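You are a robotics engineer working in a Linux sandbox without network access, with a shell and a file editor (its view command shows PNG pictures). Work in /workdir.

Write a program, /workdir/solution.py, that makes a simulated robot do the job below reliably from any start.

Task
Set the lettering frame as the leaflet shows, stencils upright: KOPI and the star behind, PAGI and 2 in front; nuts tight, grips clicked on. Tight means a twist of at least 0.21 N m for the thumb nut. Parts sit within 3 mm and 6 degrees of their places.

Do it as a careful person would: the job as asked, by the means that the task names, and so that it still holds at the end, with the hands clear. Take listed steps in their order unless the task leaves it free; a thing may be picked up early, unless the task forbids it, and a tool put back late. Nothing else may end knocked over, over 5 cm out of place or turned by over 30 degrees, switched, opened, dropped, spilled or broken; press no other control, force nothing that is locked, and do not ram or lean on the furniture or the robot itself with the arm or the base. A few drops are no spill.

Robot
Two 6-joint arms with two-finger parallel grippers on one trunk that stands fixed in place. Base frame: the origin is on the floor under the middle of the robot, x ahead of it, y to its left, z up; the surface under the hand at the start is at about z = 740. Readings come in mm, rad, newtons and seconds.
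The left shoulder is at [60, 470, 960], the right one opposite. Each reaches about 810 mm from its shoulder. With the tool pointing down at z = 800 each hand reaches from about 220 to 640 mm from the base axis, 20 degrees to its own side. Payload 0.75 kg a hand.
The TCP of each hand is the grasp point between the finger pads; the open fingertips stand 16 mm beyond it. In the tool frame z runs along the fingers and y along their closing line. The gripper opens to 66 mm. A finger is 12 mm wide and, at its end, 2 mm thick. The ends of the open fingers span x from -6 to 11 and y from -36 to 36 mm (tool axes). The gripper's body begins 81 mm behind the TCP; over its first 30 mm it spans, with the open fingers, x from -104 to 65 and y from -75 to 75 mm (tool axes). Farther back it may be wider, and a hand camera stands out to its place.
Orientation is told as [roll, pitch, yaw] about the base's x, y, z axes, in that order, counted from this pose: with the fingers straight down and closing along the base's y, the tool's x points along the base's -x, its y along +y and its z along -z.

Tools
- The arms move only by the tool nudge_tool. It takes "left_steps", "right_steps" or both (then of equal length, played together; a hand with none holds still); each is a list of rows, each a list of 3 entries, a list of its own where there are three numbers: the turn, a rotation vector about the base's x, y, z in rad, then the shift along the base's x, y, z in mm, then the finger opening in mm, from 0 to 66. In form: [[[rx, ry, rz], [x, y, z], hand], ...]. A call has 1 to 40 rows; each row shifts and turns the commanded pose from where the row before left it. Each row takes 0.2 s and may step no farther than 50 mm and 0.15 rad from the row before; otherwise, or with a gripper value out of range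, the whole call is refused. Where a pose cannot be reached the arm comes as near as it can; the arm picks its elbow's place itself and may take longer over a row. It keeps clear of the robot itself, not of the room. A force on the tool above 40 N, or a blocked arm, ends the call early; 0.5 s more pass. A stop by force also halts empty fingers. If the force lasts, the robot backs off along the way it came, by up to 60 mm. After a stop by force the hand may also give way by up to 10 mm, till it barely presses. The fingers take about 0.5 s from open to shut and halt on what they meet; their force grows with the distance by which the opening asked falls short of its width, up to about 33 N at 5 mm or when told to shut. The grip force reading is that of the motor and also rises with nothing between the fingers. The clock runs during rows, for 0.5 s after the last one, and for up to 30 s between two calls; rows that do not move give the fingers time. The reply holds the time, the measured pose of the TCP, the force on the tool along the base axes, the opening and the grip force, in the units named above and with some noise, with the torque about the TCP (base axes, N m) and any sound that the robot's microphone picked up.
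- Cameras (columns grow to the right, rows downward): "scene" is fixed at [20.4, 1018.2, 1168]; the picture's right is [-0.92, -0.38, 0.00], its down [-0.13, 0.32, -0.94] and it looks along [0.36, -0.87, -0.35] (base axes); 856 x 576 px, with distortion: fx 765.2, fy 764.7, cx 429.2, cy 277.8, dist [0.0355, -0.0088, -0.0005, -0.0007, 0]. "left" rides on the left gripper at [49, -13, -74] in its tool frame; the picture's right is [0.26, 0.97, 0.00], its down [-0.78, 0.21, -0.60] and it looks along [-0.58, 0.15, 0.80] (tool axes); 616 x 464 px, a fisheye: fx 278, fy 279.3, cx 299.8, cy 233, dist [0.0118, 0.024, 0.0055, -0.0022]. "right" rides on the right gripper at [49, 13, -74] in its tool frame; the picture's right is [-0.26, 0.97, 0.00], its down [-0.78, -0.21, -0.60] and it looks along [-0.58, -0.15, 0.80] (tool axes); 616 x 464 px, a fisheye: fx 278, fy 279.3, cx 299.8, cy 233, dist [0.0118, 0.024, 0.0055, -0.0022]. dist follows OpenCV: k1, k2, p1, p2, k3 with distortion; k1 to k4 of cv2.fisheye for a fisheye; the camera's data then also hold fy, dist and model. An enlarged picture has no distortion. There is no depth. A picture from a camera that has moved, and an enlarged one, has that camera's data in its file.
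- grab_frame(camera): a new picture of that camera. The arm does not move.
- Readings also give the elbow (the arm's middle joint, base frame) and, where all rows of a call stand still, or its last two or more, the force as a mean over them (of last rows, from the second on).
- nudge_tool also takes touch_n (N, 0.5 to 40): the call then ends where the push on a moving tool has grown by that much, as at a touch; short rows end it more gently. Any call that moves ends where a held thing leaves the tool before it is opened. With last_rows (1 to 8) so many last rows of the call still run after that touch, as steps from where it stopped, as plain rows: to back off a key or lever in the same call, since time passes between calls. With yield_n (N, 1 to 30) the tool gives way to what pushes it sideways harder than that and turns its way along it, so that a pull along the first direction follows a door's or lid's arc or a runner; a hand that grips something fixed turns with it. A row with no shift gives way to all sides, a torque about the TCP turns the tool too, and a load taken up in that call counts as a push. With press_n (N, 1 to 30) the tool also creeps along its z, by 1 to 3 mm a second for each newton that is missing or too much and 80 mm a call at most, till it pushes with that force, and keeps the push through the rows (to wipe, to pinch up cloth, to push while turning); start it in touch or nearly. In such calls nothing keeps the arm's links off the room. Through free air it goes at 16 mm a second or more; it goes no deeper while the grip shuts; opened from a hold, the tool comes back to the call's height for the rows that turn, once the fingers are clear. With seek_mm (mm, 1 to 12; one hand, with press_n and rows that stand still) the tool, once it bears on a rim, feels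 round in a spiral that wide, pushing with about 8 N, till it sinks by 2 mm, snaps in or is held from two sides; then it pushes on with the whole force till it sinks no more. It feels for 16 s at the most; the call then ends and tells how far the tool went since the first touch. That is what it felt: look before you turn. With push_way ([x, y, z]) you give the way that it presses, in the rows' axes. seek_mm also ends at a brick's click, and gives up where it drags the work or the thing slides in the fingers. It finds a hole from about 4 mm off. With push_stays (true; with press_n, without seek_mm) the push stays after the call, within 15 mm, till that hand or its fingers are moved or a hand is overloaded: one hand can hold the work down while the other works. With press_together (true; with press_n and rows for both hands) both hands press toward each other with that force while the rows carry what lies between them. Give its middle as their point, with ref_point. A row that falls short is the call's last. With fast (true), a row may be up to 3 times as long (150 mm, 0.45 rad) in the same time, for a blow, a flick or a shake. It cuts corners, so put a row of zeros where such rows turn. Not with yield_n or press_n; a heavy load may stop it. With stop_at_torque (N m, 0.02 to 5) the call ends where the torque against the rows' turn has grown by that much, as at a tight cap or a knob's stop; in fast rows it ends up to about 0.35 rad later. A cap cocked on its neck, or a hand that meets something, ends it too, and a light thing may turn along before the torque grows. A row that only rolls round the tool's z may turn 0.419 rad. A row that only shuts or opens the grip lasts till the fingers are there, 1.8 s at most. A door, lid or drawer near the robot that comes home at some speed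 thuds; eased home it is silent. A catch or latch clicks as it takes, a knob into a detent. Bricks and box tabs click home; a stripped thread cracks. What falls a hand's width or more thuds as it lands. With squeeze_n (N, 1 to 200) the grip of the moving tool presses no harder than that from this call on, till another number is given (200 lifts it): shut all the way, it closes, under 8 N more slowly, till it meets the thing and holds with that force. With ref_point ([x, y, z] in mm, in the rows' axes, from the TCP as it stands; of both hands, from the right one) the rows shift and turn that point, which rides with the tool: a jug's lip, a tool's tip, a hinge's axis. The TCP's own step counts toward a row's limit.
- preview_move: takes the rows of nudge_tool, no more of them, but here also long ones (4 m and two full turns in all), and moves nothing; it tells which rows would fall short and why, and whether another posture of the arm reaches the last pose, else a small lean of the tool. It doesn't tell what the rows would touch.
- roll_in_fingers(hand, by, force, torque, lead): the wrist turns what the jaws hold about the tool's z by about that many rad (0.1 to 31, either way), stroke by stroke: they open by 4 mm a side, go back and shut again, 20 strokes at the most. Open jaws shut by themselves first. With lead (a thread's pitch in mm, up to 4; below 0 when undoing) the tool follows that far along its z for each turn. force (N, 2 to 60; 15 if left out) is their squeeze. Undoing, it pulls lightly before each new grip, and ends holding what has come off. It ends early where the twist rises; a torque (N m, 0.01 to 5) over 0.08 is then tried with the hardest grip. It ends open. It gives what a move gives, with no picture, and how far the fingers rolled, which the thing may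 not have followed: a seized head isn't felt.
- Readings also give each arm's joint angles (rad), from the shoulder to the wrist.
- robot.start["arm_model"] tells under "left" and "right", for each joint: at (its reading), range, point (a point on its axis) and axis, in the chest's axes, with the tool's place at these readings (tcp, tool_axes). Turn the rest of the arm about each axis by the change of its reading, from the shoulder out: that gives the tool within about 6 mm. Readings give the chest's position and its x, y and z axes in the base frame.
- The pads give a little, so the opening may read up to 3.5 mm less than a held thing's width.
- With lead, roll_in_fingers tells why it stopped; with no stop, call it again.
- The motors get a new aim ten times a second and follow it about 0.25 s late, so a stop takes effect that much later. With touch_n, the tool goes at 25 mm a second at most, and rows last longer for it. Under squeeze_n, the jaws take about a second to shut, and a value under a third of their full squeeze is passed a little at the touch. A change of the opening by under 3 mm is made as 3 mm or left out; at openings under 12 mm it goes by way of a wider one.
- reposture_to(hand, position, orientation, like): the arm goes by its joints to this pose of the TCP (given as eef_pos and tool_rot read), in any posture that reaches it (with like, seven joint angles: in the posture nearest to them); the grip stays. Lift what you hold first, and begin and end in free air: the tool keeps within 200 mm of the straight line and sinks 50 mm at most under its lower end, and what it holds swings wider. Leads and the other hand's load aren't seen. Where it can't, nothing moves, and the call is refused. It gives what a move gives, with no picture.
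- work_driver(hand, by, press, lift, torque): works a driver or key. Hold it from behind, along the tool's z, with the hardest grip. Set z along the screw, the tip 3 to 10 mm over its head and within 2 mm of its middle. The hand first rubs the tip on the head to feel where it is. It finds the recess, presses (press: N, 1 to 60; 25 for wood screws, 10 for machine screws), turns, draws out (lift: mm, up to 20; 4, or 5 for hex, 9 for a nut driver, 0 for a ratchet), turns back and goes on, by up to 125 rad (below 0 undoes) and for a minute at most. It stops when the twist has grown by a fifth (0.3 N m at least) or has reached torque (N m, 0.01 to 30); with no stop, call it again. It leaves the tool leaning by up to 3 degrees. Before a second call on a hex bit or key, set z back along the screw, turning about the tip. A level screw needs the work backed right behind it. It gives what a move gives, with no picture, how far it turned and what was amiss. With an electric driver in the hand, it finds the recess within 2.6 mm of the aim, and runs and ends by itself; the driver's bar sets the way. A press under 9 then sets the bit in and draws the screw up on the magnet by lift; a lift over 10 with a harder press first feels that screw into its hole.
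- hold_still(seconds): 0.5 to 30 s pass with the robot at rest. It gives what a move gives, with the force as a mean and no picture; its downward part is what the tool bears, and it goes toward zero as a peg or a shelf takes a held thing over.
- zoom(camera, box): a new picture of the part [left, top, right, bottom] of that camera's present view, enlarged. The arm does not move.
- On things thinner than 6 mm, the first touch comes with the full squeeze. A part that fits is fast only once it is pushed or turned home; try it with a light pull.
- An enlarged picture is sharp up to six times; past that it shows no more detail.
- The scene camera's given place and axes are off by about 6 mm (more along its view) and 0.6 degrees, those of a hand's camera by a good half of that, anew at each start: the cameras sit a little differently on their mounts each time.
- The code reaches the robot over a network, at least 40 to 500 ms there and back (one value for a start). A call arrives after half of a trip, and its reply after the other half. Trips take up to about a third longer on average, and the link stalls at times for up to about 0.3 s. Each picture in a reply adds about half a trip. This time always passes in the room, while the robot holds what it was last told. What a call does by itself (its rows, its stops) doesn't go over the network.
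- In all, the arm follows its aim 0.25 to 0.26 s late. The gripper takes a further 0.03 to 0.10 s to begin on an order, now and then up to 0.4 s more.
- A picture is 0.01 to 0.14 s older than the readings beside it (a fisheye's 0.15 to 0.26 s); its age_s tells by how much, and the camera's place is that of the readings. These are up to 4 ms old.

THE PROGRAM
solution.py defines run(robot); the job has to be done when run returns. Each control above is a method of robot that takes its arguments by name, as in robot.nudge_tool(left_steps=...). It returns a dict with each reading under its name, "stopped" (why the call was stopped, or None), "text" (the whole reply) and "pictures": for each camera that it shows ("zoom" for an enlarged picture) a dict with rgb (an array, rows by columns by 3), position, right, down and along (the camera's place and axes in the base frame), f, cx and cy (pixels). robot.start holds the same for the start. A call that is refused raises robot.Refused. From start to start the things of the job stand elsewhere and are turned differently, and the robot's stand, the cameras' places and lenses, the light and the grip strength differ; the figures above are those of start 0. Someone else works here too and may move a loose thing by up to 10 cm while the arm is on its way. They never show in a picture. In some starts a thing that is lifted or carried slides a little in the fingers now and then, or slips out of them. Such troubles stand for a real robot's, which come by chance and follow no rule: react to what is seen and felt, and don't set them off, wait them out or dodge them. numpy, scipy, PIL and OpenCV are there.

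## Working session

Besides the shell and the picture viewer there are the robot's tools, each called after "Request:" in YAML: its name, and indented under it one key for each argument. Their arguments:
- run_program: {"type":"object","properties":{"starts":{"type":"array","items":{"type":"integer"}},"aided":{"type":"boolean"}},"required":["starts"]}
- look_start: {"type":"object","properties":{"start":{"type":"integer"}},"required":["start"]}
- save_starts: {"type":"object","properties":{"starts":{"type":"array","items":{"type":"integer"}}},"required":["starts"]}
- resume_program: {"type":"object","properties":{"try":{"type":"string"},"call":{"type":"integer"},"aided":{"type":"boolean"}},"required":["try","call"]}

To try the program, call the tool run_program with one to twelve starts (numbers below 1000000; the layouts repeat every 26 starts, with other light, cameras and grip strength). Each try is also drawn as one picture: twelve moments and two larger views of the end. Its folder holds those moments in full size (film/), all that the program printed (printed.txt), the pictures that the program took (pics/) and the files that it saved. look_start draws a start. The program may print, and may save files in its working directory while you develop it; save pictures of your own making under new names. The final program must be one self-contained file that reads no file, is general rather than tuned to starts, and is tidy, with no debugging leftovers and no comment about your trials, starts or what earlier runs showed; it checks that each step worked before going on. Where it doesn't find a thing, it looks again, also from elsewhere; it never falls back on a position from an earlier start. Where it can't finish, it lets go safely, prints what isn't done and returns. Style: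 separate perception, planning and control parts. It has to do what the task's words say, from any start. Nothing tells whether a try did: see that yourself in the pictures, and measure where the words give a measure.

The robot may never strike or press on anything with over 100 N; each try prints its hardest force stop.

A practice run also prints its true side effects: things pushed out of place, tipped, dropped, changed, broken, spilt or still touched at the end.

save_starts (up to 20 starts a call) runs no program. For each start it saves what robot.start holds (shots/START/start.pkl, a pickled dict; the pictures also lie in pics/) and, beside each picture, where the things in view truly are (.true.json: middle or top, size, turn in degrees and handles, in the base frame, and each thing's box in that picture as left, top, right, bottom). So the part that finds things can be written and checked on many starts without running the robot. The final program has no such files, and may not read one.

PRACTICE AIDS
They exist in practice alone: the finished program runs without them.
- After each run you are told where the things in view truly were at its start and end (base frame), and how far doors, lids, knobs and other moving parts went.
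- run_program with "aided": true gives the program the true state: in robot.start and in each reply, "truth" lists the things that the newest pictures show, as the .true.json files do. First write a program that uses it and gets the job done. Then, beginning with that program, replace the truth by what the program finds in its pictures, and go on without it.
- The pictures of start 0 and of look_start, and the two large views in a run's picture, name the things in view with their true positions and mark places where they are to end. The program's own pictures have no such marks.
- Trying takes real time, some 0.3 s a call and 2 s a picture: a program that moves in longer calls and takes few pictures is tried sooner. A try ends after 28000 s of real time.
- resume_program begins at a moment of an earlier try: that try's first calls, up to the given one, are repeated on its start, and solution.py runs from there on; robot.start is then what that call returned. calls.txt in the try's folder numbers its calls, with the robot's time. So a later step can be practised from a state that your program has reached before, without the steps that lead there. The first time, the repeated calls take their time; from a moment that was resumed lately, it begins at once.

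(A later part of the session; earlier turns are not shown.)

```bash
cd /workdir; cat src/d_find.py src/d_sight.py
```

```text
# =====================================================================================
# Perception: finding things
# =====================================================================================

def level_grid(xs, ys, z, cell):
    """Points on a level; rows run along x, columns along y."""
    x, y = np.meshgrid(*(np.arange(first, last + 1e-6 * cell, cell) for first, last in (xs, ys)), indexing="ij")
    return np.dstack([x, y, np.full(x.shape, float(z))])


def seen_at(view, points, bodies=()):
    """How the picture looks at these points, and which of them it shows."""
    shown = view.visible(points.reshape(-1, 3), bodies).reshape(points.shape[:-1])
    return view.sample(view.looks, view.project(points)), shown


def detail(values, shown, reach):
    """The values less their local mean; zero where nothing is shown."""
    weight = shown.astype(np.float32)
    mean = cv2.GaussianBlur(values * weight[..., None], (0, 0), reach)
    return (values - mean / (cv2.GaussianBlur(weight, (0, 0), reach)[..., None] + 1e-3)) * weight[..., None]


def best_places(scores, count, apart):
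    """Indices of the highest peaks; the last two axes are places."""
    scores, found = scores.copy(), []
    for _ in range(count):
        index = np.unravel_index(scores.argmax(), scores.shape)
        found.append((scores[index], index))
        i, j = index[-2:]
        scores[..., max(i - apart, 0):i + apart + 1, max(j - apart, 0):j + apart + 1] = -np.inf
    return found


def flat_guesses(views, shape, level, xs, ys, yaws, count, contrast=0.5, cell=3.0):
    """Poses (x, y, yaw) at which a flat shape, seen from above on the board, best matches the pictures' hues."""
    grid = level_grid(xs, ys, level, cell)
    total, weight = np.zeros(grid.shape[:2] + (2,), np.float32), np.zeros(grid.shape[:2], np.float32)
    for view in views:
        looks, shown = seen_at(view, grid)
        total += np.clip(detail(looks[..., 1:], shown, 30 / cell), -contrast, contrast)
        weight += shown
    hues = total / np.maximum(weight, 1)[..., None]
    half = cell * np.ceil(shape.radius / cell + 3)
    patch = level_grid((-half, half), (-half, half), 0, cell)
    scores = []
    for yaw in yaws:
        eye = Z * 1e4
        paint = cast([Body(shape, flat_pose(0, 0, 0, yaw))], eye, unit(patch.reshape(-1, 3) - eye))[1]
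        model = LOOKS[np.where(paint == UNKNOWN, BOARD, paint), 1:].reshape(patch.shape[:2] + (2,))
        near = ndimage.binary_dilation((paint != UNKNOWN).reshape(patch.shape[:2]), iterations=int(15 / cell))
        model = np.clip(detail(model.astype(np.float32), near, 30 / cell), -0.5, 0.5)
        scores.append(sum(cv2.filter2D(hues[..., k], -1, model[..., k], borderType=cv2.BORDER_CONSTANT)
                          for k in range(2)) / (model ** 2).sum())
    return [np.r_[grid[i, j, :2], yaws[k]] for _, (k, i, j) in best_places(np.array(scores), count, int(30 / cell))]


def colour_cast(view, scene):
    """How the light and the camera shift the looks in this view, judged by the board."""
    points = apply(scene.bench.T, level_grid(BOARD_X, BOARD_Y, 0, 12)).reshape(-1, 3)
    looks, shown = seen_at(view, points, scene.bodies)
    weights = 1 / np.linalg.norm(points[shown] - view.at, axis=1) ** 2
    if shown.sum() < 20:
        return np.zeros(3)
    return np.quantile(looks[shown], 0.5, axis=0, weights=weights, method="inverted_cdf") - LOOKS[BOARD]


def ramp(values, low, high):
    return np.clip((values - low) / (high - low), 0, 1)


def closed(image, radius):
    """The image with its dark spots up to this radius filled in."""
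    disc = cv2.getStructuringElement(cv2.MORPH_ELLIPSE, (2 * int(radius) + 1,) * 2)
    return cv2.morphologyEx(image.astype(np.float32), cv2.MORPH_CLOSE, disc)


def telltale(shape, looks, shown, cell):
    """For looks on a level grid: how surely each shows the colour that marks this kind of part."""
    light, red_blue, red_green = np.moveaxis(looks, -1, 0)
    if shape is KNOB:
        return ramp(red_green, 0.42, 0.7)
    if shape is STENCIL:
        return ramp(-red_blue, 0.35, 0.6)
    around = closed(np.where(shown, light, 0), 26 / cell)
    return ramp(around - light, 0.15, 0.45) * ramp(np.abs(red_blue), 0.25, 0.12) * ramp(np.abs(red_green), 0.11, 0.05)


def hint_map(shape, views, scene, heights, cell=3.0):
    """Points just over the known surfaces, and how much the views tell of an unknown part at each."""
    grid = apply(scene.bench.T, level_grid((TABLE_EDGE - 25, BOARD_X[1] + 15), np.multiply(BOARD_Y, 1.04), 0, cell))
    ground = heights(grid.reshape(-1, 3)).reshape(grid.shape[:2])
    grid[..., 2] = np.maximum(ground + {STENCIL: 3.3, NUT: 10, KNOB: 14}[shape], BOARD_Z)
    total, weight = np.zeros(grid.shape[:2]), np.full(grid.shape[:2], 0.15)
    for view in views:
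        rays = unit(grid - view.at).reshape(-1, 3)
        depth, paint, owner = cast(scene.bodies + view.hand, view.at, rays)
        pixels = view.project(grid)
        explained = (paint == FINGER) | (paint == RED) | (paint == BLACK) | (paint == BLUE)
        shown = view.inside(pixels) & ~ndimage.binary_dilation(explained.reshape(grid.shape[:2]), iterations=2)
        worth = shown * (rays[:, 2] ** 2).reshape(shown.shape) * ramp(np.linalg.norm(grid - view.at, axis=-1), 520, 250)
        total += worth * telltale(shape, view.sample(view.looks, pixels) - colour_cast(view, scene), shown, cell)
        weight += worth
    return grid, total / weight


def axis_turns(rings, spins):
    """Rotations that tip z by each ring's angle toward so many headings, after each spin about z."""
    return [turn(Z * 2 * np.pi * k / count) @ turn(Y * tip * DEG) @ turn(Z * spin * DEG)
            for tip, count in rings for k in range(count) for spin in spins]


# The ways in which a part may lie, the usual ones first.
POSTURES = {
    STENCIL: [axis_turns([(0, 1)], range(0, 180, 15)),
              axis_turns([(20, 6), (180, 1)], range(0, 180, 22)) + axis_turns([(90, 16)], (0, 90))],
    NUT: [axis_turns([(0, 1), (180, 1)], (0, 15, 30)),
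          axis_turns([(22, 8), (50, 12), (130, 12), (158, 8)], (0, 22.5)) + axis_turns([(90, 16)], (0,))],
    KNOB: [axis_turns([(0, 1), (180, 1), (55, 12), (83, 16), (110, 12)], (0,))],
    PLATE: [axis_turns([(0, 1)], (0,))]}


def nearest_views(views, point, scene, count):
    """The views that show the surroundings of a point best; newer ones count for more."""
    ring = point + 16 * np.array([X, Y, -X, -Y, Z, 2 * X, 2 * Y, -2 * X, -2 * Y])
    worth = [view.visible(ring, scene.fixtures, 12).mean() ** 2 / norm(point - view.at) for view in views]
    order = np.argsort(worth)[::-1][:count]
    return [views[k] for k in order if worth[k] > 0.25 * worth[order[0]] and worth[k] > 0]


def lowest_gap(shape, T, heights):
    """How far a part at this pose floats over what is under it."""
    points = apply(T, PART_SKINS[shape])
    return float(np.sort(points[:, 2] - heights(points))[1])


def refit(body, views, scene, information, reaches=(7, 4, 2.5), behind=UNKNOWN):
    """Fits a body to the views; returns the fit's merit from 0 to 1."""
    outlines, _ = fit([(view, body) for view in views], [body], [body.T], information, scene.bodies, reaches,
                      limit=250, behind=behind)
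    body.outlines = outlines #DEV
    distance = min(norm(view.at - body.at) for view in views)
    return merit_of(outlines, 1.8 if body.shape is PLATE else max(0.9, 130 / distance))


def rim_centre(seed, views, cell=1.5):
    """The middle of the pale rim of a stencil near the seed, at the seed's level."""
    grid = level_grid((-66, 66), (-66, 66), 0, cell)
    ridges, weight = 0, 0.3
    for view in views:
        looks, shown = seen_at(view, seed + grid)
        pale = looks[..., 0] - np.abs(looks[..., 1] - np.median(looks[..., 1]) + 0.3)
        ridges, weight = ridges + shown * ramp(pale + closed(-pale, 5 / cell), 0.05, 0.3), weight + shown
    scores = 0
    for yaw in np.arange(0, 180, 10) * DEG:
        outside = (np.abs(grid[20:-20, 20:-20] @ turn(Z * yaw))[..., :2] - (23.75, 17.75)).max(-1)
        ring = (np.abs(outside) < 2.5).astype(np.float32)
        scores = np.maximum(scores, cv2.filter2D((ridges / weight).astype(np.float32), -1, ring / ring.sum()))
    scores *= np.linalg.norm(grid, axis=-1) < 32
    return seed + grid[np.unravel_index(scores.argmax(), scores.shape)]


def search_pose(shape, seed, views, scene, heights):
    """The likeliest pose of a part near the seed, and its merit from 0 to 1."""
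    shifts = level_grid((-10, 10), (-10, 10), 0, 2.5).reshape(-1, 3)
    levels = np.unique(np.quantile(heights(seed + shifts * shape.radius / 12), (0.25, 0.85), method="nearest").round())
    seeds = [rim_centre(np.r_[seed[:2], level + 16], views) if shape is STENCIL else seed for level in levels]
    best, merit = None, 0
    for group, rotations in enumerate(POSTURES[shape]):
        trials = []
        for rotation, (level, seed) in itertools.product(rotations, zip(levels, seeds)):
            body = Body(shape, pose((*seed[:2], level - (shape.corners @ rotation[2]).min()), rotation))
            outlines = [o for o in (Outline(view, body, scene.bodies, 50) for view in views) if len(o)]
            if outlines:
                scores = sum(edge_scores([o], o.view.project(apply(body.T, o.local) + shifts[:, None]), 3) * len(o)
                             for o in outlines) / (sum(map(len, outlines)) + 10)
                trials.append((scores.max(), moved(body.T, shifts[scores.argmax()])))
        for _, T in sorted(trials, key=lambda trial: -trial[0])[:12 if group or shape is KNOB else 4]:
            body = Body(shape, T)
            worth = refit(body, views, scene, spread(6, 20 * DEG), (6, 5, 4, 2.5))
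            worth -= min(0.05 * max(abs(lowest_gap(shape, body.T, heights)) - 1.5, 0), 0.25)
            if worth > merit:
                best, merit = body, worth
            if merit > 0.8:
                break
        if merit > 0.72:
            break
    return best, merit


def find_parts(shape, count, views, scene, heights, cell=3.0):
    """Adds to the scene up to so many parts of this shape that the views show and the scene lacks."""
    grid, hints = hint_map(shape, views, scene, heights, cell)
    hints = cv2.GaussianBlur(hints, (0, 0), (10 if shape is STENCIL else 7) / cell)
    found = []
    for _ in range(count + 6):
        seed = grid[np.unravel_index(hints.argmax(), hints.shape)]
        if len(found) == count or hints.max() < (0.03 if shape is STENCIL else 0.25):
            break
        near = nearest_views(views, seed, scene, 4)
        body, merit = search_pose(shape, seed, near, scene, heights)
        LOGF.append((shape,seed,hints.max(),merit,body,near)) #DEV
        hints[np.linalg.norm((grid - seed)[..., :2], axis=-1) < 16] = 0
        if merit > 0.55 and all(norm(body.at - part.at) > 0.8 * shape.radius for part in scene.parts):
            found.append(body)
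            scene.parts.append(body)
            hints[np.linalg.norm((grid - body.at)[..., :2], axis=-1) < 1.1 * shape.radius] = 0
    return found
LOGF=[] #DEV


def find_plate(views, scene, heights):
    """Adds the clamp plate to the scene if the views show it lying about flat, on the board or on the frame."""
    corners = apply(scene.bench.T, BENCH.solids[0].corners)
    xs, ys = np.c_[corners.min(0) - 60, corners.max(0) + 60][:2]
    shifts = level_grid((-12, 12), (-30, 30), 0, 2.0).reshape(-1, 3)
    best, most = [], 0.45
    for level in (13, PLATE_Z + 2, STUD_TOP + 3):
        for x, y, yaw in flat_guesses(views, PLATE, BOARD_Z + level + 4, xs, ys, np.arange(0, 180, 5) * DEG, 2, 0.08):
            plate = Body(PLATE, flat_pose(x, y, BOARD_Z + level, yaw))
            near = nearest_views(views, plate.at, scene, 5)
            for _ in range(2):
                outlines = [o for o in (Outline(view, plate, scene.bodies, 150) for view in near) if len(o)]
                if sum(map(len, outlines)) > 100:
                    scores = sum(edge_scores([o], o.view.project(apply(plate.T, o.local + shifts[:, None])), 3) * len(o)
                                 for o in outlines)
                    plate.T = plate.T @ pose(shifts[scores.argmax()])
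                    merit = refit(plate, near, scene, spread((8, 8, 4), 3 * DEG), (9, 6, 4, 2.5))
                    LOGF.append((PLATE,merit,copy.copy(plate))) #DEV
                    if merit > most and lowest_gap(PLATE, plate.T, heights) > -5:
                        best, most = [copy.copy(plate)], merit
        if best:
            break
    scene.parts += best
    return best


def floor_picture(body, views):
    """A stencil's floor as the views show it: 1 in the sign, 0 beside it; and how well each cell was seen."""
    points = apply(body.T, level_grid((18, -18), (13.5, -13.5), -5, -1.5))
    total, weight = 0, np.full(points.shape[:2], 1e-6)
    for view in views:
        shown = ndimage.binary_erosion(view.visible(points.reshape(-1, 3), [Body(STENCIL_WALLS, body.T)])
                                       .reshape(weight.shape), border_value=1)
        if shown.sum() > 60:
            red = view.sample(view.colour, view.project(points))[..., 0]
            bright = np.maximum(ndimage.maximum_filter(red * shown, 5), 0.6 * np.quantile(red[shown], 0.92))
            worth = shown * (150 / norm(view.at - body.at)) ** 4 * (unit(view.at - body.at) @ body.T[:3, 2]) ** 2
            total, weight = total + worth * ramp(red / bright, 0.35, 0.85), weight + worth
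    return total / weight, np.minimum(weight / 0.03, 1)


def sign_misfits(body, views):
    """How badly each of the signs fits a stencil, as its axes stand and turned half round."""
    picture, weight = floor_picture(body, views)
    nudges = list(itertools.product((-1, 0, 1), repeat=2))
    return np.array([[min((weight * (picture - np.roll(GLYPHS[sign][::way, ::way], nudge, (0, 1))) ** 2).sum()
                          for nudge in nudges) for way in (1, -1)] for sign in SIGNS])


def name_stencils(stencils, names, views, scene):
    """Gives each stencil one of the names, and turns its axes so that x points to the top of its sign."""
    misfits = np.array([sign_misfits(s, nearest_views(views, s.at, scene, 4)) for s in stencils])
    misfits = misfits[:, [SIGNS.index(name) for name in names]]
    for row, column in zip(*linear_sum_assignment(misfits.min(2))):
        stencil = stencils[row]
        stencil.name = names[column]
        if abs(yaw_of(stencil.T)) > np.pi / 2 if stencil.name in "IO" else misfits[row, column].argmin():
            stencil.T = stencil.T @ flat_pose(0, 0, 0, np.pi)


# =====================================================================================
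# Perception: the hands' cameras
# =====================================================================================

class Scene:
    """What is known of the things on the bench."""

    def __init__(self):
        self.frame, self.bench = Body(FRAME, np.eye(4), "frame"), Body(BENCH, np.eye(4), "bench")
        self.parts, self.kept_free = [], []
        self.fitted = {}      # the parts that are on the frame, with their poses in its axes

    def put_frame(self, T):
        self.frame.T = T
        for part, place in self.fitted.items():
            part.T = T @ place

    @property
    def loose(self):
        return [part for part in self.parts if part not in self.fitted]

    @property
    def fixtures(self):
        return [self.frame, self.bench]

    @property
    def bodies(self):
        return self.fixtures + self.parts

    @contextlib.contextmanager
    def without(self, *parts):
        before, self.parts = self.parts, [part for part in self.parts if part not in parts]
        try:
            yield
        finally:
            self.parts = before + [part for part in self.parts if part not in before]


class Sight:
    """Turns the hands' pictures into views whose poses are known against the bench."""

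    def __init__(self, calibration, scene):
        self.calibration, self.scene, self.calibrated = calibration, scene, set()

    def view(self, picture, hand, opening, load=None, grip=None):
        view = View(picture)
        view.side, view.opening, view.load, view.grip, view.placed = hand, opening, load, grip, False
        view.reading = view.told @ inverse(self.calibration.told_mounts[hand])
        self.predict(view)
        return view

    def predict(self, view):
        """Puts the view and the frame where the calibration expects them; returns the covariance of that."""
        (view.T, frame), slopes, noise = self.calibration.expect_view(view.side, view.reading)
        self.scene.put_frame(frame)
        tool = inverse(self.calibration.mount(view.side))
        view.carried = hand_bodies(tool, view.opening)
        if view.load:
            view.carried.append(Body(view.load.shape, tool @ inverse(view.grip)))
        return self.calibration.doubt(slopes, noise)

    def tool(self, view):
        return view.T @ inverse(self.calibration.mount(view.side))

    def find_frame(self, view):
        """Localises a view of a hand that is not yet calibrated; True if the frame was found."""
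        for x, y, yaw in flat_guesses([view], FRAME, BOARD_Z + FRAME_TOP, (250, 800), (-400, 600),
                                      np.arange(-30, 31, 5) * DEG, 3):
            seen = flat_pose(x, y, BOARD_Z, yaw)
            if not self.calibrated:
                self.calibration.bench = self.scene.bench.T = seen
            if self.localise(view, self.calibration.frame @ inverse(seen)):
                self.calibrated.add(view.side)
                return True
        return False

    def localise(self, view, hint=np.eye(4), learn=True):
        """Fits a view to the frame and the bench and lets the calibration learn from it; True if it fits."""
        scene = self.scene
        doubt = self.predict(view)
        expected = [view.T, scene.frame.T]
        vague = np.sqrt((np.diag(doubt)[3:6] + (np.diag(doubt)[:3] + np.diag(doubt)[6:9]) / 250 ** 2).max())
        best = None
        for wide in (False, True) if vague < 0.5 * DEG else (True,):
            view.T, scene.frame.T = hint @ expected[0], expected[1]
            information = np.linalg.inv(doubt * (4 if wide and vague < 0.5 * DEG else 1))
            if wide:
                angle = np.clip(2.5 * vague, 2 * DEG, 8 * DEG)
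                aim_view(view, scene.fixtures, scene.bodies, angle, np.linspace(-angle, angle, 5) / 2)
            outlines, remaining = fit([(view, body) for body in scene.fixtures], [view, scene.frame], expected,
                                      information, scene.bodies, (8, 5, 5, 4, 2.5) if wide else (4, 2.5))
            share, count = agreement(outlines)
            step = np.r_[gap(view.T, expected[0]), gap(scene.frame.T, expected[1])]
            least_share, least_count = (0.65, 150 if vague > 2 * DEG else 60) if wide else (0.55, 30)
            good = share > least_share and count > least_count and step @ information @ step < 60
            if not best and not wide or good and (not best or count > 1.15 * best[0]): view.share, view.step, view.count, view.chi, view.outlines, view.wide = share, step, count, step @ information @ step, outlines, wide #DEV
            if not hasattr(view,'share'): view.share, view.step, view.count, view.chi, view.outlines, view.wide = share, step, count, step @ information @ step, outlines, wide #DEV
            if good and (not best or count > 1.15 * best[0]):
                best = count, [view.T, scene.frame.T], information, remaining
            if share > 0.8 or count < 60 * share:
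                break
        view.placed = best is not None
        if best and learn:
            self.calibration.learn(functools.partial(self.calibration.expect_view, view.side, view.reading), *best[1:])
        self.predict(view)
        if best:
            view.T = best[1][0]
        return view.placed

    def fit_mount(self, view):
        """Learns the camera's place on the hand from the outline of the empty fingers."""
        expect = functools.partial(self.calibration.expect_mount, view.side)
        probe, hand = copy.copy(view), hand_bodies(np.eye(4), view.opening)
        (probe.T,), slopes, noise = expect()
        probe.carried, doubt = [], self.calibration.doubt(slopes, noise)
        reaches = (22, 14, 8, 4, 2.5) if np.trace(doubt[:3, :3]) > 4 else (5, 3, 2.5)
        information = np.linalg.inv(doubt)
        outlines, remaining = fit([(probe, tip) for tip in hand[:2]], [probe], [probe.T], information, hand, reaches,
                                  behind=METAL)
        view.mshare=[agreement([outline])[0] for outline in outlines] #DEV
        if min(agreement([outline])[0] for outline in outlines) > 0.7:
            self.calibration.learn(expect, [probe.T], information, remaining)

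    def fit_grip(self, view, part, grip):
        """The tool's pose in the axes of the part that it holds, as the view shows it, and the fit's merit."""
        probe, tool = copy.copy(view), self.tool(view)
        probe.carried = view.carried[:-1]
        held = Body(part.shape, tool @ inverse(grip))
        axes = both(tool[:3, :3])
        information = axes @ spread((2, 0.5, 2), np.array([1.5, 4, 1.5]) * DEG) @ axes.T
        merit = refit(held, [probe], self.scene, information, (12, 8, 4, 2.5), METAL)
        view.held=held #DEV
        return (inverse(held.T) @ tool if merit > 0.45 else grip), merit
```

```bash
cd /workdir; cat src/e_kinematics.py src/f_room.py src/g_plan.py
```

```text
# =====================================================================================
# Planning: kinematics
# =====================================================================================

TOOL_DOWN = np.diag([-1.0, 1.0, -1.0])


def tool_axes(yaw, tilt=0.0, lean=0.0):
    """Fingers down and closing along heading(yaw + 90 deg), then tilted about the closing line.

    A positive tilt swings the fingertips toward heading(yaw) and lowers the camera's side;
    lean then swings them sideways, toward heading(yaw + 90 deg).
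    """
    return turn(Z * yaw) @ turn(X * lean) @ turn(-Y * tilt) @ TOOL_DOWN


def tool_angles(T):
    """Yaw, tilt and lean of a tool's pose."""
    yaw, lean, tilt = Rotation.from_matrix(T[:3, :3] @ TOOL_DOWN).as_euler("ZXY")
    return np.array([yaw, -tilt, lean])


class Kinematics:
    """One arm's chain: waist, shoulder, elbow and a roll-pitch-roll wrist."""

    def __init__(self, model, chest):
        used = [i for i, (low, high) in enumerate(model["range"]) if high > low]
        self.used = used
        self.rest = np.array(model["at"])[used]
        self.limits = np.array(model["range"])[used]
        self.points = np.array(model["point"])[used] + chest
        self.axes = unit(np.array(model["axis"])[used])
        u, _, v = np.linalg.svd(np.array(model["tool_axes"]).T)
        self.rest_tool = pose(np.array(model["tcp"]) + chest, u @ v)
        self.shoulder, elbow, wrist = self.points[1], self.points[2], self.points[4]
        self.upper, self.fore = norm(elbow - self.shoulder), norm(wrist - elbow)
        self.wrist_in_tool = apply(inverse(self.rest_tool), wrist)
        rise = np.arccos((elbow - self.shoulder)[2] / self.upper)
        self.shoulder_zero = rise - self.rest[1]
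        self.elbow_zero = np.arccos((wrist - elbow)[2] / self.fore) - rise - self.rest[2]
        self.waist_zero = np.arctan2(*(wrist - self.shoulder)[1::-1]) - self.axes[0, 2] * self.rest[0]

    def forward(self, q):
        """The tool's pose, and the Jacobian of its shift and turn."""
        T, axes, points = np.eye(4), [], []
        for axis, point, angle in zip(self.axes, self.points, np.asarray(q) - self.rest):
            axes.append(T[:3, :3] @ axis)
            points.append(apply(T, point))
            T = T @ swung(np.eye(4), point, axis * angle)
        T = T @ self.rest_tool
        return T, np.c_[np.cross(axes, T[:3, 3] - np.array(points)), axes].T

    def wrist(self, T):
        """From the shoulder to the wrist, for one tool pose or an array of them."""
        return T[..., :3, :3] @ self.wrist_in_tool + T[..., :3, 3] - self.shoulder

    def azimuth(self, T):
        offset = self.wrist(T)
        return np.arctan2(offset[..., 1], offset[..., 0])

    def spare_reach(self, T, errors):
        """How much farther out, level, the wrist could go from this pose, given the joints' errors."""
        x, y, z = np.moveaxis(self.wrist(T), -1, 0)
        lowest = self.limits[1, 1] + errors[1] + self.shoulder_zero
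        bend = self.limits[2, 0] + errors[2] + self.elbow_zero
        longest = norm((self.upper + self.fore * np.cos(bend), self.fore * np.sin(bend)))
        drop = self.upper * np.cos(lowest) - z
        farthest = np.where(drop > -self.fore * np.cos(lowest + bend),
                            self.upper * np.sin(lowest) + np.sqrt(np.maximum(self.fore ** 2 - drop ** 2, 0)),
                            np.sqrt(np.maximum(longest ** 2 - z ** 2, 0)))
        return farthest - np.hypot(x, y)

    def solve(self, T):
        """Joint angles, elbow up and wrist bent down, for a pose within reach (or an array of poses)."""
        offset, azimuth = self.wrist(T), self.azimuth(T)
        span = np.linalg.norm(offset, axis=-1)
        bend = np.arccos(np.clip((span ** 2 - self.upper ** 2 - self.fore ** 2) / (2 * self.upper * self.fore), -1, 1))
        rise = (np.arccos(offset[..., 2] / span)
                - np.arctan2(self.fore * np.sin(bend), self.upper + self.fore * np.cos(bend)))
        cos, sin, slope = np.cos(azimuth)[..., None], np.sin(azimuth)[..., None], (rise + bend)[..., None]
        # The tool's axes, as seen from the forearm.
        outward, across = cos * T[..., 0, :3] + sin * T[..., 1, :3], cos * T[..., 1, :3] - sin * T[..., 0, :3]
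        along = np.sin(slope) * outward + np.cos(slope) * T[..., 2, :3]
        under = np.cos(slope) * outward - np.sin(slope) * T[..., 2, :3]
        hand = np.sign(self.axes[0, 2])
        return np.stack([hand * wrap(azimuth - self.waist_zero), rise - self.shoulder_zero, bend - self.elbow_zero,
                         hand * np.arctan2(across[..., 2], under[..., 2]), np.arccos(np.clip(along[..., 2], -1, 1)),
                         hand * np.arctan2(along[..., 1], -along[..., 0])], -1)

    def spare_turn(self, T):
        """The least room that the wrist's joints have left, its stretched pose counting as a limit."""
        twist, pitch, roll = np.moveaxis(self.solve(T)[..., 3:], -1, 0)
        return np.minimum.reduce([1.75 - np.abs(twist), self.limits[4, 1] - pitch, pitch - 0.2,
                                  self.limits[5, 1] - np.abs(roll)])


# =====================================================================================
# Planning: free room and routes
# =====================================================================================

MARGINS = (1, 2, 4, 6, 9, 12)
MAP_CORNER, MAP_SIZE = np.array([100.0, -700.0]), (850, 1500)


def skin(solids, spacing):
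    """Points strewn over the faces of solids."""
    points = []
    for solid in solids:
        for a, b, c in solid.corners[ConvexHull(solid.corners).simplices]:
            count = int(max(norm(a - b), norm(b - c), norm(c - a)) / spacing) + 1
            points += [(a * i + b * j + c * (count - i - j)) / count
                       for i in range(count + 1) for j in range(count + 1 - i)]
    points = np.array(points)
    return points[np.unique(np.round(points / (0.7 * spacing)), axis=0, return_index=True)[1]]


TIP_SKIN = np.r_[skin(FINGERTIPS[1].solids, 4), FINGERTIPS[1].corners]
ROOT_SKIN = np.r_[skin(FINGER_ROOTS[1].solids, 12), FINGER_ROOTS[1].corners]
BLOCK_SKIN = np.vstack([skin(HAND_BLOCKS, 14)] + [block.corners for block in HAND_BLOCKS])
PART_SKINS = {shape: np.r_[skin(shape.solids, 6), shape.corners] for shape in (STENCIL, PLATE, NUT, KNOB)}


def hand_skin(opening):
    """Points on the fingertips, and on the rest of the hand."""
    tips, roots = (np.vstack([(points + Y * opening / 2) * (1, s, 1) for s in (1, -1)])
                   for points in (TIP_SKIN, ROOT_SKIN))
    return tips, np.r_[roots, BLOCK_SKIN]


def map_cells(points):
    cells = (points[..., :2] - MAP_CORNER + 0.5).astype(np.int32)
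    return np.clip(cells[..., 0], 0, MAP_SIZE[0] - 1), np.clip(cells[..., 1], 0, MAP_SIZE[1] - 1)


def raise_map(heights, body):
    """Enters a body's upper surface in a height map of 1 mm cells."""
    for solid in body.shape.solids:
        rows, columns = map_cells(apply(body.T, solid.corners))
        x, y = np.ogrid[rows.min():rows.max() + 1, columns.min():columns.max() + 1]
        top, bottom = np.full((x.size, y.size), np.inf, np.float32), np.float32(-np.inf)
        for a, b, c, d in (solid.planes @ inverse(body.T)):
            level = -(a * (x + MAP_CORNER[0]) + b * (y + MAP_CORNER[1]) + d).astype(np.float32)
            if c > -1e-4:
                top = np.minimum(top, level / np.float32(max(c, 1e-4)))
            else:
                bottom = np.maximum(bottom, level / np.float32(c))
        heights[x, y] = np.maximum(heights[x, y], np.where(top > np.maximum(bottom, 600), top, 0))


def height_map(bodies):
    heights = np.full(MAP_SIZE, TABLE_Z, np.float32)
    for body in bodies:
        raise_map(heights, body)
    return heights


class Room:
    """Height maps of the scene, widened by each of the margins."""

    def __init__(self, scene):
        self.heights = height_map(scene.bodies + scene.kept_free)
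        self.widened = [cv2.dilate(self.heights, cv2.getStructuringElement(cv2.MORPH_ELLIPSE, (2 * m + 1,) * 2))
                        for m in MARGINS]

    def depth(self, points, level):
        """How far the points (or each set of them) reach under the map of this level of margin."""
        return (self.widened[level][map_cells(points)] - points[..., 2]).max(-1)

    def margins(self, tools, opening):
        """For each tool: its fingertips' side room (0 if none; the hand needs more), and the room under them."""
        tips, rest = (np.float32(points) @ np.float32(tools[:, :3, :3]).swapaxes(1, 2) + np.float32(tools[:, None, :3, 3])
                      for points in hand_skin(opening))
        side, free = np.zeros(len(tools)), np.arange(len(tools))
        for level in range(len(MARGINS) - 2):
            free = free[self.depth(tips[free], level) < 0.5]
            free = free[self.depth(rest[free], level + 2) < -MARGINS[level + 1]]
            side[free] = MARGINS[level]
        return side, -self.depth(tips, 0)

    def rise(self, tool, points, headroom):
        """How far a tool has to go up to give its points this headroom and the widest margin."""
        return max(self.depth(apply(tool, points), -1) + headroom, 0)

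    def free_spots(self, radius, count):
        """So many spots on the board, spread out, that have this much room around them."""
        room = cv2.distanceTransform((np.abs(self.heights - BOARD_Z) < 1).astype(np.uint8), cv2.DIST_L2, 5)
        spots = []
        while len(spots) < count and room.max() > radius:
            row, column = np.unravel_index(np.minimum(room, radius + 25).argmax(), room.shape)
            spots.append(np.r_[MAP_CORNER + (row, column), BOARD_Z, room[row, column] - radius])
            cv2.circle(room, (int(column), int(row)), 45, 0, -1)
        return np.array(spots).reshape(-1, 4)


class Reach:
    """What one arm can reach, by its calibration."""

    def __init__(self, calibration, side):
        self.side, self.chain = side, calibration.chains[side]
        self.to_arm = inverse(calibration.foot(side))
        stretched = self.chain.forward(np.array([0.6, 1.0, 0.7, 0, 1, 0]))[1]
        self.errors = calibration.joint_errors(side, stretched)

    def spare(self, tool):
        return self.chain.spare_reach(self.to_arm @ tool, self.errors)

    def strain(self, tool, least=4.0):
        """0 for an easy pose, more toward the arm's limits, infinite beyond them; also for arrays of poses."""
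        spare, wrist = self.spare(tool), self.chain.spare_turn(self.to_arm @ tool)
        return np.where((spare < least) | (spare > 380) | (wrist < 0.08), np.inf,
                        np.maximum(1 - spare / 45, 0) + np.maximum(1 - wrist / 0.4, 0))


def route(chain, room, start, end, points, headroom=14):
    """Poses from start to end that keep the tool's points over everything on the way."""
    first, last = tool_angles(start), tool_angles(end)
    for angles, T in ((first, start), (last, end)):
        angles[0] = chain.azimuth(T) + wrap(angles[0] - chain.azimuth(T))
    wrists = [apply(T, chain.wrist_in_tool) for T in (start, end)]
    poses = []
    for share in np.linspace(0, 1, int(max(norm(wrists[1] - wrists[0]) / 15, norm(last - first) / 0.08)) + 2):
        axes = tool_axes(*(first + share * (last - first)))
        position = wrists[0] + share * (wrists[1] - wrists[0]) - axes @ chain.wrist_in_tool
        poses.append(pose((*position[:2], start[2, 3] + share * (end[2, 3] - start[2, 3])), axes))
    heights = np.array([T[2, 3] + room.rise(T, points, headroom) for T in poses])
    steps = np.abs(np.subtract.outer(*[np.arange(len(poses))] * 2))
    for T, height in zip(poses, (heights - 10 * np.maximum(steps - 1, 0)).max(1)):
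        T[2, 3] = height
    return poses + [end]


def lookout(reach, room, mount, point, distance, direction, yaw=None):
    """A pose from which the hand's camera sees the point beside the fingers, looking about this way."""
    ray = unit(mount[:3, :3] @ (0, -0.4, 1))
    azimuth = np.arctan2(*(point - reach.chain.shoulder)[1::-1])
    points = np.vstack(hand_skin(66))
    best, least = None, np.inf
    for heading_angle, tilt in itertools.product(azimuth + np.arange(-90, 91, 15) * DEG, np.arange(-30, 46, 7.5) * DEG):
        axes = tool_axes(heading_angle, tilt)
        tool = pose(point - axes @ (mount[:3, 3] + ray * distance), axes)
        cost = 3 * norm(axes @ ray - unit(direction)) + 0.3 * abs(wrap(heading_angle - (azimuth if yaw is None else yaw)))
        if cost < least:
            cost += reach.strain(tool, 15)
        if cost < least and not room.rise(tool, points, 15):
            best, least = tool, cost
    return best


# =====================================================================================
# Planning: grips and transfers
# =====================================================================================

PAD = np.array([3.4, 0, 11.0])       # the point of the pads that a grip is centred on
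PAD_CELLS = np.array([(x, 0, z) for x in np.arange(-0.6, 8, 2) for z in np.arange(1, 16, 2)])
FINGER_ROOM = 8.0                    # the opening beyond a part's width that a plan makes sure of
HOP_COST = 3.0


class Handling:
    """The ways to hold one kind of part, and the ways to put it down for a new grip."""

    def __init__(self, faces, spins, rests, widest_tilt=180, lever_cost=0.01):
        """Each face: the tool's yaw, the width, the face's half length and span of z, and where to hold it."""
        rows = []
        for yaw, width, half, (low, high), alongs, heights in faces:
            for tilt, along, z in itertools.product(np.arange(-widest_tilt, widest_tilt, 7.5) * DEG, alongs, heights):
                axes, direction = tool_axes(yaw * DEG, tilt), heading(yaw * DEG)
                grip = pose(direction * along + Z * z - axes @ PAD, axes)
                pad = apply(grip, PAD_CELLS)
                area = 4 * np.sum((np.abs(pad @ direction) < half) & (pad[:, 2] > low) & (pad[:, 2] < high))
                if area > 35:
                    rows.append((grip, width, max(90 - area, 0) / 40 + lever_cost * abs(along)))
        self.grips, self.widths, self.costs = (np.array(column) for column in zip(*rows))
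        self.spins = np.array([flat_pose(0, 0, 0, 2 * np.pi * k / spins) for k in range(spins)])
        self.rests = [(turn(Z * 2 * np.pi * k / count) @ rotation, cost)
                      for rotation, count, cost in rests for k in range(count)]


HANDLING = {
    STENCIL: Handling([(yaw, 40, 26, (-6, 8), (0, 10, -10, 19, -19), (-4.5, 0, 3.5, 6)) for yaw in (0, 180)]
                      + [(yaw, 52, 20, (-6, 8), (0, 12, -12), (-4.5, 0, 3.5, 6)) for yaw in (90, 270)], 1,
                      [(np.eye(3), 16, 0), (turn(X * 90 * DEG), 8, 1), (turn(X * -90 * DEG), 8, 1)]),
    PLATE: Handling([(yaw, 33, 100, (-5, 5), (0, 20, -20, 40, -40), (1.5,)) for yaw in (90, 270)], 2, [], 53, 0.03),
    NUT: Handling([(0, 27.5, 5.7, (-2.6, 8), (0,), (2.7,))], 8,
                  [(np.eye(3), 3, 0), (turn(Y * 90 * DEG), 12, 1)]
                  + [(turn(Y * tip * DEG), 12, tip / 40) for tip in (10, 20)]),
    KNOB: Handling([(0, 27.5, 6, (3, 16), (0,), (9,))], 24,
                   [(np.eye(3), 1, 0), (turn(Y * 83 * DEG), 12, 1), (turn(Y * np.pi), 1, 1)])}


def centred(grip, planned):
    """The grip once the closing fingers have centred the part and squared it to the pads, as in the plan."""
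    pad = apply(grip, PAD)
    grip = swung(grip, pad, np.cross(grip[:3, 1], planned[:3, 1]))
    return moved(grip, planned[:3, 1] * ((planned[:3, 3] - pad) @ planned[:3, 1]))


class Hop:
    """One pick and place: the arm, the grip and the tool's two poses; last if it ends at the goal."""

    def __init__(self, side, grip, width, pick, place, last, cost):
        self.side, self.grip, self.width, self.pick, self.place = side, grip, width, pick, place
        self.last, self.cost = last, cost


class Planner:
    """Finds how a part gets to a goal: in one grip, or by way of the board with a new grip or the other arm."""

    def __init__(self, part, room, reaches):
        self.part, self.room, self.reaches, self.handling = part, room, reaches, HANDLING[part.shape]

    def tools(self, T):
        """The tool's poses, by spin and grip, on a part at this pose."""
        if self.part.shape is KNOB and abs(T[2, 2]) < 0.95:
            T = T @ flat_pose(0, 0, 0, np.arctan2(T[2, 1], T[2, 0]))
        return (T @ self.handling.spins)[:, None] @ self.handling.grips

    @staticmethod
    def posture_costs(tools):
        """Upright tools are best; a camera that is tipped down sees less."""
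        tilt, lean = np.arccos(np.clip(-tools[..., 2, 2], -1, 1)), np.arcsin(np.minimum(np.abs(tools[..., 2, 1]), 1))
        cost = (0.9 + 0.4 * (tools[..., 2, 0] < 0)) * (tilt / (45 * DEG)) ** 2 + 1.5 * (lean / (20 * DEG)) ** 2
        return np.where((tilt > 56 * DEG) | (lean > 24 * DEG), np.inf, cost)

    def room_costs(self, tools, widths):
        costs = np.zeros(len(tools))
        for width in np.unique(widths):
            side, under = self.room.margins(tools[widths == width], width + FINGER_ROOM)
            costs[widths == width] = (np.where(side > 0, np.interp(side, (1, 2, 4, 6), (1.5, 0.8, 0.25, 0)), np.inf)
                                      + 0.1 * np.maximum(4 - under, 0))
        return costs

    def costs(self, T, turns=(0,), rough=False):
        """What each tool on a part at this pose costs, by arm, spin and grip.

        The hand must also be able to turn the part about the vertical by each of the turns.
        A rough cost takes no account of what stands nearby.
        """
        tools = self.tools(T)
        posture = self.posture_costs(tools)
        spin, grip = np.nonzero(np.isfinite(posture))
        worst = np.zeros((len(self.reaches), len(grip)))
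        for angle in turns:
            turned = swung(np.eye(4), T[:3, 3], Z * angle) @ tools[spin, grip]
            cost = np.array([reach.strain(turned) for reach in self.reaches])
            if not rough:
                open_to = np.isfinite(cost + worst).any(0)
                cost[:, open_to] += self.room_costs(turned[open_to], self.handling.widths[grip[open_to]])
            worst = np.maximum(worst, cost)
        costs = np.full((len(self.reaches),) + posture.shape, np.inf)
        costs[:, spin, grip] = worst + posture[spin, grip]
        return costs

    def stops(self, goal):
        """Poses on the board at which the part may be put down, with their costs."""
        shape, found = self.part.shape, []
        for x, y, z, spare in self.room.free_spots(shape.radius + 6, 60):
            way = norm((x, y) - self.part.at[:2]) + norm((x, y) - goal[:2, 3])
            found.append((way / 700 + max(25 - spare, 0) / 40, x, y, z))
        upright = self.part.T[2, 2] > (0.5 if shape is STENCIL else -0.4)
        rests = [(R, cost) for R, cost in self.handling.rests if not (upright and shape is STENCIL and cost)]
        return [(pose((x, y, z - (shape.corners @ R[2]).min()), R), cost + extra)
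                for cost, x, y, z in sorted(found)[:22] for R, extra in rests]

    def plan(self, goals, turns=(0,), shun=()):
        """The first hop toward the cheapest of the goals, which are pairs of pose and cost; None if there is none.

        Grips like those of the hops to shun cost more.
        """
        handling = self.handling
        picks = self.costs(self.part.T)
        for hop in shun:
            alike = np.abs(self.tools(self.part.T)[..., :3, :3] - hop.pick[:3, :3]).max((-1, -2)) < 0.25
            picks[HANDS.index(hop.side)] += 1.5 * alike
        start = picks.min(1) + handling.costs + HOP_COST
        places = [T for T, _ in goals]
        tables = [self.costs(T, turns) + cost for T, cost in goals]
        ends = np.array([table.min(1) for table in tables])
        checked = set(range(len(goals)))
        if (start + ends).min() > HOP_COST + 2.5:
            stops = self.stops(goals[0][0])
            places += [T for T, _ in stops]
            ends = np.concatenate([ends] + [self.costs(T, rough=True).min(1)[None] + cost / 2 for T, cost in stops])
        while True:
            # What is left to pay once the part lies at each place; nothing at a goal.
            left = np.where(np.arange(len(places)) < len(goals), 0, np.inf)
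            for _ in range(3):
                onward = (ends + left[:, None, None]).min(0) + handling.costs + HOP_COST
                left[len(goals):] = (ends[len(goals):] + onward).min((1, 2), initial=np.inf)
            path, held = [], start
            while not path or path[-1][0] >= len(goals):
                total = held + ends + left[:, None, None]
                if not np.isfinite(total.min()) or len(path) > 4:
                    return None
                path.append((*np.unravel_index(total.argmin(), total.shape), total.min()))
                held = ends[path[-1][0]] + handling.costs + HOP_COST
            unchecked = {step[0] for step in path} - checked
            if not unchecked:
                break
            for index in unchecked:
                ends[index] = self.costs(places[index]).min(1) + stops[index - len(goals)][1] / 2
            checked |= unchecked
        index, arm, grip, cost = path[0]
        table = tables[index] if index < len(goals) else self.costs(places[index])
        return Hop(HANDS[arm], handling.grips[grip], handling.widths[grip],
                   self.tools(self.part.T)[picks[arm, :, grip].argmin(), grip],
                   self.tools(places[index])[table[arm, :, grip].argmin(), grip], index < len(goals), cost)
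```

```bash
cd /workdir; cat src/h_arm.py src/i_work.py
```

```text
# =====================================================================================
# Control: the arms
# =====================================================================================

OPEN = 66.0
JOINT_JITTER = np.array([2, 3.5, 5.5, 2.4, 4.5, 3.2]) * 1e-3


class Link:
    """The calls to the robot, and its newest readings."""

    def __init__(self, robot):
        self.robot, self.readings = robot, robot.start

    def call(self, name, **arguments):
        self.readings = getattr(self.robot, name)(**arguments)
        return self.readings

    def pose(self, side):
        angles = Rotation.from_euler("xyz", self.readings[side + "_tool_rot"])
        return pose(self.readings[side + "_eef_pos"], angles.as_matrix() @ TOOL_DOWN)

    def picture(self, side):
        return self.robot.grab_frame(camera=side)["pictures"][side]


class Lag:
    """Learns how far the tool's reading trails its aim.

    The parts are an offset between the aim and the robot's own command (6), each joint's friction against
    its last turn (6) and the sag under the weight of the arm and of the hand (7).
    """

    def __init__(self, chain, reading):
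        self.chain, self.way = chain, np.zeros(6)
        self.state = np.r_[0, 0, -7, turn_vector(TOOL_DOWN.T @ reading[:3, :3]),
                           np.array([2.2, 16.4, 6.5, 2.8, 3.9, 3, 3, 16, -22, 2, 0, 14, 2.7]) * 1e-3]
        self.covariance = np.diag(np.r_[3, 3, 4, np.array([10, 10, 5, 1, 4, 2, 1, 1.5, 1, 5, 5, 6, 3, 2, 4, 2]) * 1e-3] ** 2)

    def slopes(self, q):
        tool, jacobian = self.chain.forward(q)
        wrist = (carried_over(tool[:3, :3] @ self.chain.wrist_in_tool) @ jacobian)[2] / 500
        upper = np.eye(6)[1] * np.sin(q[1] + self.chain.shoulder_zero)
        joints = np.c_[np.diag(self.way), np.diag(wrist)[:, 1:3], upper, np.diag(jacobian[2] / 200 - 2.5 * wrist)[:, 1:5]]
        return np.c_[block_diag(np.eye(3), tool[:3, :3]), jacobian @ joints], jacobian

    def expect(self, q, step=0):
        """The lag at these joint angles, reached by this step."""
        self.way = np.clip(self.way + step / 0.004, -1, 1)
        return self.slopes(q)[0] @ self.state

    def forget(self, shift, angle):
        self.covariance[:6, :6] += np.linalg.inv(spread(shift, angle))

    def learn(self, q, lag):
        self.forget(0.15, 0.0005)
        slopes, jacobian = self.slopes(q)
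        noise = jacobian * JOINT_JITTER ** 2 @ jacobian.T + np.linalg.inv(spread(0.2, 0.0005))
        gain = self.covariance @ slopes.T @ np.linalg.inv(slopes @ self.covariance @ slopes.T + noise)
        self.state += gain @ (lag - slopes @ self.state)
        self.covariance -= gain @ slopes @ self.covariance


def paced(poses, shift, angle):
    """Poses along a path, evenly spaced and no farther apart than this, easing in and out."""
    steps = [gap(b, a) for a, b in zip(poses, poses[1:])]
    marks = np.r_[0, np.cumsum([max(norm(s[:3]) / shift, norm(s[3:]) / angle, 1e-6) for s in steps])]
    count = int(marks[-1]) + 1
    weights = np.r_[0.5, np.ones(count - 1), 0.5] if count > 2 else np.ones(count)
    spaced = []
    for mark in np.cumsum(weights) / weights.sum() * marks[-1]:
        k = min(np.searchsorted(marks, mark), len(steps)) - 1
        spaced.append(moved(poses[k], steps[k] * min((mark - marks[k]) / (marks[k + 1] - marks[k]), 1)))
    return spaced


class Arm:
    """Moves one hand to true poses; its joints are soft, so it aims past them by what it trails."""

    def __init__(self, link, calibration, side):
        self.link, self.calibration, self.side = link, calibration, side
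        self.chain, self.aim, self.asked = calibration.chains[side], link.pose(side), OPEN
        self.lag = Lag(self.chain, self.aim)
        self.load, self.grip, self.width = None, None, 0    # the part held, the tool's pose in its axes, its width

    @property
    def reading(self):
        return self.link.pose(self.side)

    @property
    def joints(self):
        return self.chain.solve(self.reading)

    @property
    def tool(self):
        return self.calibration.tool(self.side, self.reading)

    @property
    def opening(self):
        return self.link.readings[self.side + "_opening"]

    @property
    def force(self):
        return np.array(self.link.readings[self.side + "_contact_force"])

    @property
    def moment(self):
        return np.array(self.link.readings[self.side + "_moment"])

    def send(self, aims, openings, **options):
        """Plays the aims as rows; returns why the robot stopped early, or None."""
        rows = []
        for aim, opening in zip(aims, openings):
            step = gap(aim, self.aim)
            count = int(max(norm(step[:3]) / 49, norm(step[3:]) / 0.148)) + 1
            rows += [[(step[3:] / count).tolist(), (step[:3] / count).tolist(), float(opening)]] * count
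            self.aim, self.asked = aim, opening
        for first in range(0, len(rows), 40):
            stopped = self.link.call("nudge_tool", **{self.side + "_steps": rows[first:first + 40]}, **options)["stopped"]
            ALOG.append(dict(side=self.side,aim=self.aim,reading=self.reading,way=self.lag.way.copy(),state=self.lag.state.copy(),force=self.force,moment=self.moment,opening=self.opening,stopped=stopped,t=self.link.readings['time'],n=len(rows),load=self.load is not None,learn=False)) #DEV
            if stopped:
                say('  stopped:',stopped[:200]) #DEV
                self.lose_aim()
                return stopped
        return None

    def lose_aim(self):
        """After the robot has changed its command by itself."""
        self.aim = moved(self.reading, self.lag.expect(self.joints))
        self.lag.forget(8, 0.03)

    def aims(self, tools):
        """What to command so that the tool goes through these poses."""
        aims, before = [], self.joints
        for tool in tools:
            reading = self.calibration.reading(self.side, tool)
            q = self.chain.solve(reading)
            aims.append(moved(reading, self.lag.expect(q, q - before)))
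            before = q
        return aims

    def follow(self, tools, opening=None, speed=40, free=True, **options):
        """Goes through the poses; free tells that the hand will touch nothing."""
        aims = self.aims(paced([self.tool] + list(tools), speed, min(speed / 250, 0.14)))
        stopped = self.send(aims, [self.asked if opening is None else opening] * len(aims), **options)
        if free and not stopped:
            self.lag.learn(self.joints, gap(self.aim, self.reading))
            ALOG[-1]['learn']=True;ALOG[-1]['err']=gap(self.tool,tools[-1]) #DEV
        return stopped

    def settle(self, tool, side=1.0, height=2.0, angle=1.0 * DEG, tries=8):
        """Goes to a pose close by and corrects itself till it is this near; returns why it was stopped, or None."""
        for attempt in range(tries):
            miss = gap(self.tool, tool)
            if max(norm(miss[:2]) / side, abs(miss[2]) / height, norm(miss[3:]) / angle) < 1 + 0.1 * attempt:
                break
            stopped = self.follow([tool], speed=12)
            if stopped:
                return stopped
        return None

    def fingers(self, opening, **options):
        return self.send([self.aim], [opening], **options)
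ALOG=[] #DEV


# =====================================================================================
# Control: looking
# =====================================================================================

class Trouble(Exception):
    """A step did not work."""


ROWS = {ROW_X: "KOPI*", -ROW_X: "PAGI2"}
STOCK = {STENCIL: list("".join(ROWS.values()) + "R7"), PLATE: ["plate"], KNOB: ["grip"] * 2, NUT: ["nut"] * 4}
# What each hand looks at in a survey, in the bench's axes: the frame from so far and this way, then the bench.
FRAME_LOOKS = {"left": [((0, 0), 230, (0.5, -0.3, -1)), ((-30, 60), 170, (0.8, -0.8, -1))],
               "right": [((-40, -60), 250, (0.4, 0.5, -1)), ((-50, -120), 170, (0.8, 0.8, -1))]}
BENCH_LOOKS = {"left": [(-170, -20), (-170, 130), (-170, 290), (-10, 320)],
               "right": [(-170, -110), (-150, -270), (-150, -390), (-30, -330), (80, -270), (80, -390)]}


class Observer:
    """The robot's two hands at the bench, moving about to keep the scene up to date."""

    def __init__(self, robot):
        self.link, start = Link(robot), robot.start
        chains = {side: Kinematics(start["arm_model"][side], np.array(start["chest position"])) for side in HANDS}
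        mounts = {side: inverse(self.link.pose(side)) @ View(start["pictures"][side]).told for side in HANDS}
        self.calibration, self.scene = Calibration(chains, mounts), Scene()
        self.sight = Sight(self.calibration, self.scene)
        self.arms = {side: Arm(self.link, self.calibration, side) for side in HANDS}
        self.last_seen = {}      # by name: where a part that is missing from the scene should be looked for

    def reach(self, arm):
        return Reach(self.calibration, arm.side)

    def ground(self):
        """A function that gives the height of what loose parts may lie on."""
        with self.scene.without(*self.scene.loose):
            heights = height_map(self.scene.bodies)
        heights = cv2.morphologyEx(heights, cv2.MORPH_OPEN, np.ones((3, 3)))
        top = BOARD_Z + (FRAME_TOP if not self.scene.fitted else PLATE_Z + 5)
        return lambda points: np.minimum(heights[map_cells(points)], top)

    def travel(self, arm, tool, opening=None, headroom=14):
        """Takes a hand, and what it holds, to a pose over everything on the way; the other hand makes room."""
        for other in self.arms.values():
            if other is not arm:
                self.park(other)
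        self.glide(arm, tool, opening, headroom)

    def glide(self, arm, tool, opening, headroom):
        points = np.vstack(hand_skin(max(arm.asked, arm.opening, opening or 0)))
        if arm.load:
            points = np.r_[points, apply(inverse(arm.grip), PART_SKINS[arm.load.shape])]
        if arm.follow(route(arm.chain, Room(self.scene), arm.tool, tool, points, headroom), opening):
            raise Trouble("the hand was stopped on its way")

    def park(self, arm):
        home = self.calibration.stance @ pose((300, arm.chain.shoulder[1] * 0.9, 960), tool_axes(0))
        if norm(arm.tool[:3, 3] - home[:3, 3]) > 40:
            self.glide(arm, home, OPEN, 40)

    def picture(self, arm):
        """A new view from a hand's camera, placed against the bench."""
        view = self.sight.view(self.link.picture(arm.side), arm.side, arm.opening, arm.load, arm.grip)
        if not arm.load and arm.opening > 45:
            self.sight.fit_mount(view)
        if arm.side in self.sight.calibrated:
            self.sight.localise(view)
        else:
            self.sight.find_frame(view)
        logview(self,view) #DEV
        return view

    def look(self, arm, point, distance, direction=-Z, yaw=None, headroom=14):
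        """A list with a view of a point; empty if this hand can't get one."""
        mount = self.calibration.mount(arm.side)
        tool = lookout(self.reach(arm), Room(self.scene), mount, point, distance, direction, yaw)
        if tool is None:
            return []
        self.travel(arm, tool, OPEN, headroom)
        return [self.picture(arm)]

    def calibrate(self):
        """Finds the frame with each hand."""
        start = self.link.robot.start
        for side in HANDS:
            view = self.sight.view(start["pictures"][side], side, self.arms[side].opening)
            self.sight.fit_mount(view)
            if side == "left" and not self.sight.find_frame(view):
                raise Trouble("the frame was not found")
        self.scene.kept_free = [Body(STAND, self.calibration.stance), Body(SURROUNDS, self.scene.bench.T)]

    def survey(self, shift=(0, 0)):
        """Looks over the whole bench."""
        views, bench = [], self.scene.bench.T
        for side, arm in self.arms.items():
            for place, distance, direction in FRAME_LOOKS[side]:
                views += self.look(arm, apply(bench, (*np.add(place, shift), 8)), distance, direction, None, 50)
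            for place in BENCH_LOOKS[side]:
                views += self.look(arm, apply(bench, (*np.add(place, shift), 8)), 200, -Z, 0, 50)
        self.scene.kept_free[0].T = self.calibration.stance
        for view in views:
            self.sight.localise(view, learn=False)
        self.take_stock(views)

    def refit(self, part, views, firm=True):
        """Fits a part to new views; True if they show it there. If firm, its height and tilt are trusted."""
        probe = Body(part.shape, part.T)
        tilt = 0.7 * DEG if firm and abs(part.T[2, 2]) > 0.995 else 4 * DEG
        with self.scene.without(part):
            merit = refit(probe, views, self.scene, spread((2.5, 2.5, 0.7 if firm else 2.5), (tilt, tilt, 5 * DEG)))
        part.merit=merit #DEV
        if merit > 0.5:
            part.T = probe.T
        return merit > 0.5

    def lose(self, part):
        self.last_seen[part.name] = part.at
        self.scene.fitted.pop(part, None)
        if part in self.scene.parts:
            self.scene.parts.remove(part)

    def missing(self, shape):
        names = list(STOCK[shape])
        for part in self.scene.parts + [arm.load for arm in self.arms.values() if arm.load]:
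            if part.name in names:
                names.remove(part.name)
        return names

    def take_stock(self, views):
        """Drops the loose parts that the views show to be gone, and adds those that the scene lacks."""
        scene = self.scene
        for part in scene.loose:
            near = [view for view in nearest_views(views, part.at, scene, 3) if norm(view.at - part.at) < 280]
            if sum(len(Outline(view, part, scene.bodies)) for view in near) > 25 and not self.refit(part, near):
                say('  gone',part.name,part.at,round(part.merit,2)) #DEV
                self.lose(part)
        ground = self.ground()
        for shape in STOCK:
            names = self.missing(shape)
            if not names:
                continue
            found = (find_plate(views, scene, ground) if shape is PLATE
                     else find_parts(shape, len(names), views, scene, ground))
            if shape is STENCIL and found:
                name_stencils(found, names, views, scene)
            for part in found:
                part.name = part.name or names[0]
            say('  found',[(p.name,p.at.round().astype(int).tolist(),int(tilt_of(p.T)/DEG)) for p in found],'of',names) #DEV

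    def find(self, name):
        """The loose parts of this name; where the scene has none, the hands look for them."""
        def known():
            return [part for part in self.scene.loose if part.name == name]

        if not known() and name in self.last_seen:
            views, centre = [], self.last_seen[name] * (1, 1, 0) + Z * (BOARD_Z + 8)
            for offset in (0 * X, -70 * X + 50 * Y, -70 * X - 50 * Y, 60 * X - 60 * Y, 60 * X + 60 * Y):
                for arm in sorted(self.arms.values(), key=lambda arm: norm(arm.chain.shoulder - centre - offset)):
                    seen = self.look(arm, centre + offset, 190, -Z, None, 30)
                    if seen:
                        views += seen
                        break
                if len(views) > 1:
                    self.take_stock(views)
                if known():
                    break
        for shift in ((0, 0), (45, 45)):
            if not known():
                self.survey(shift)
        return known()
```

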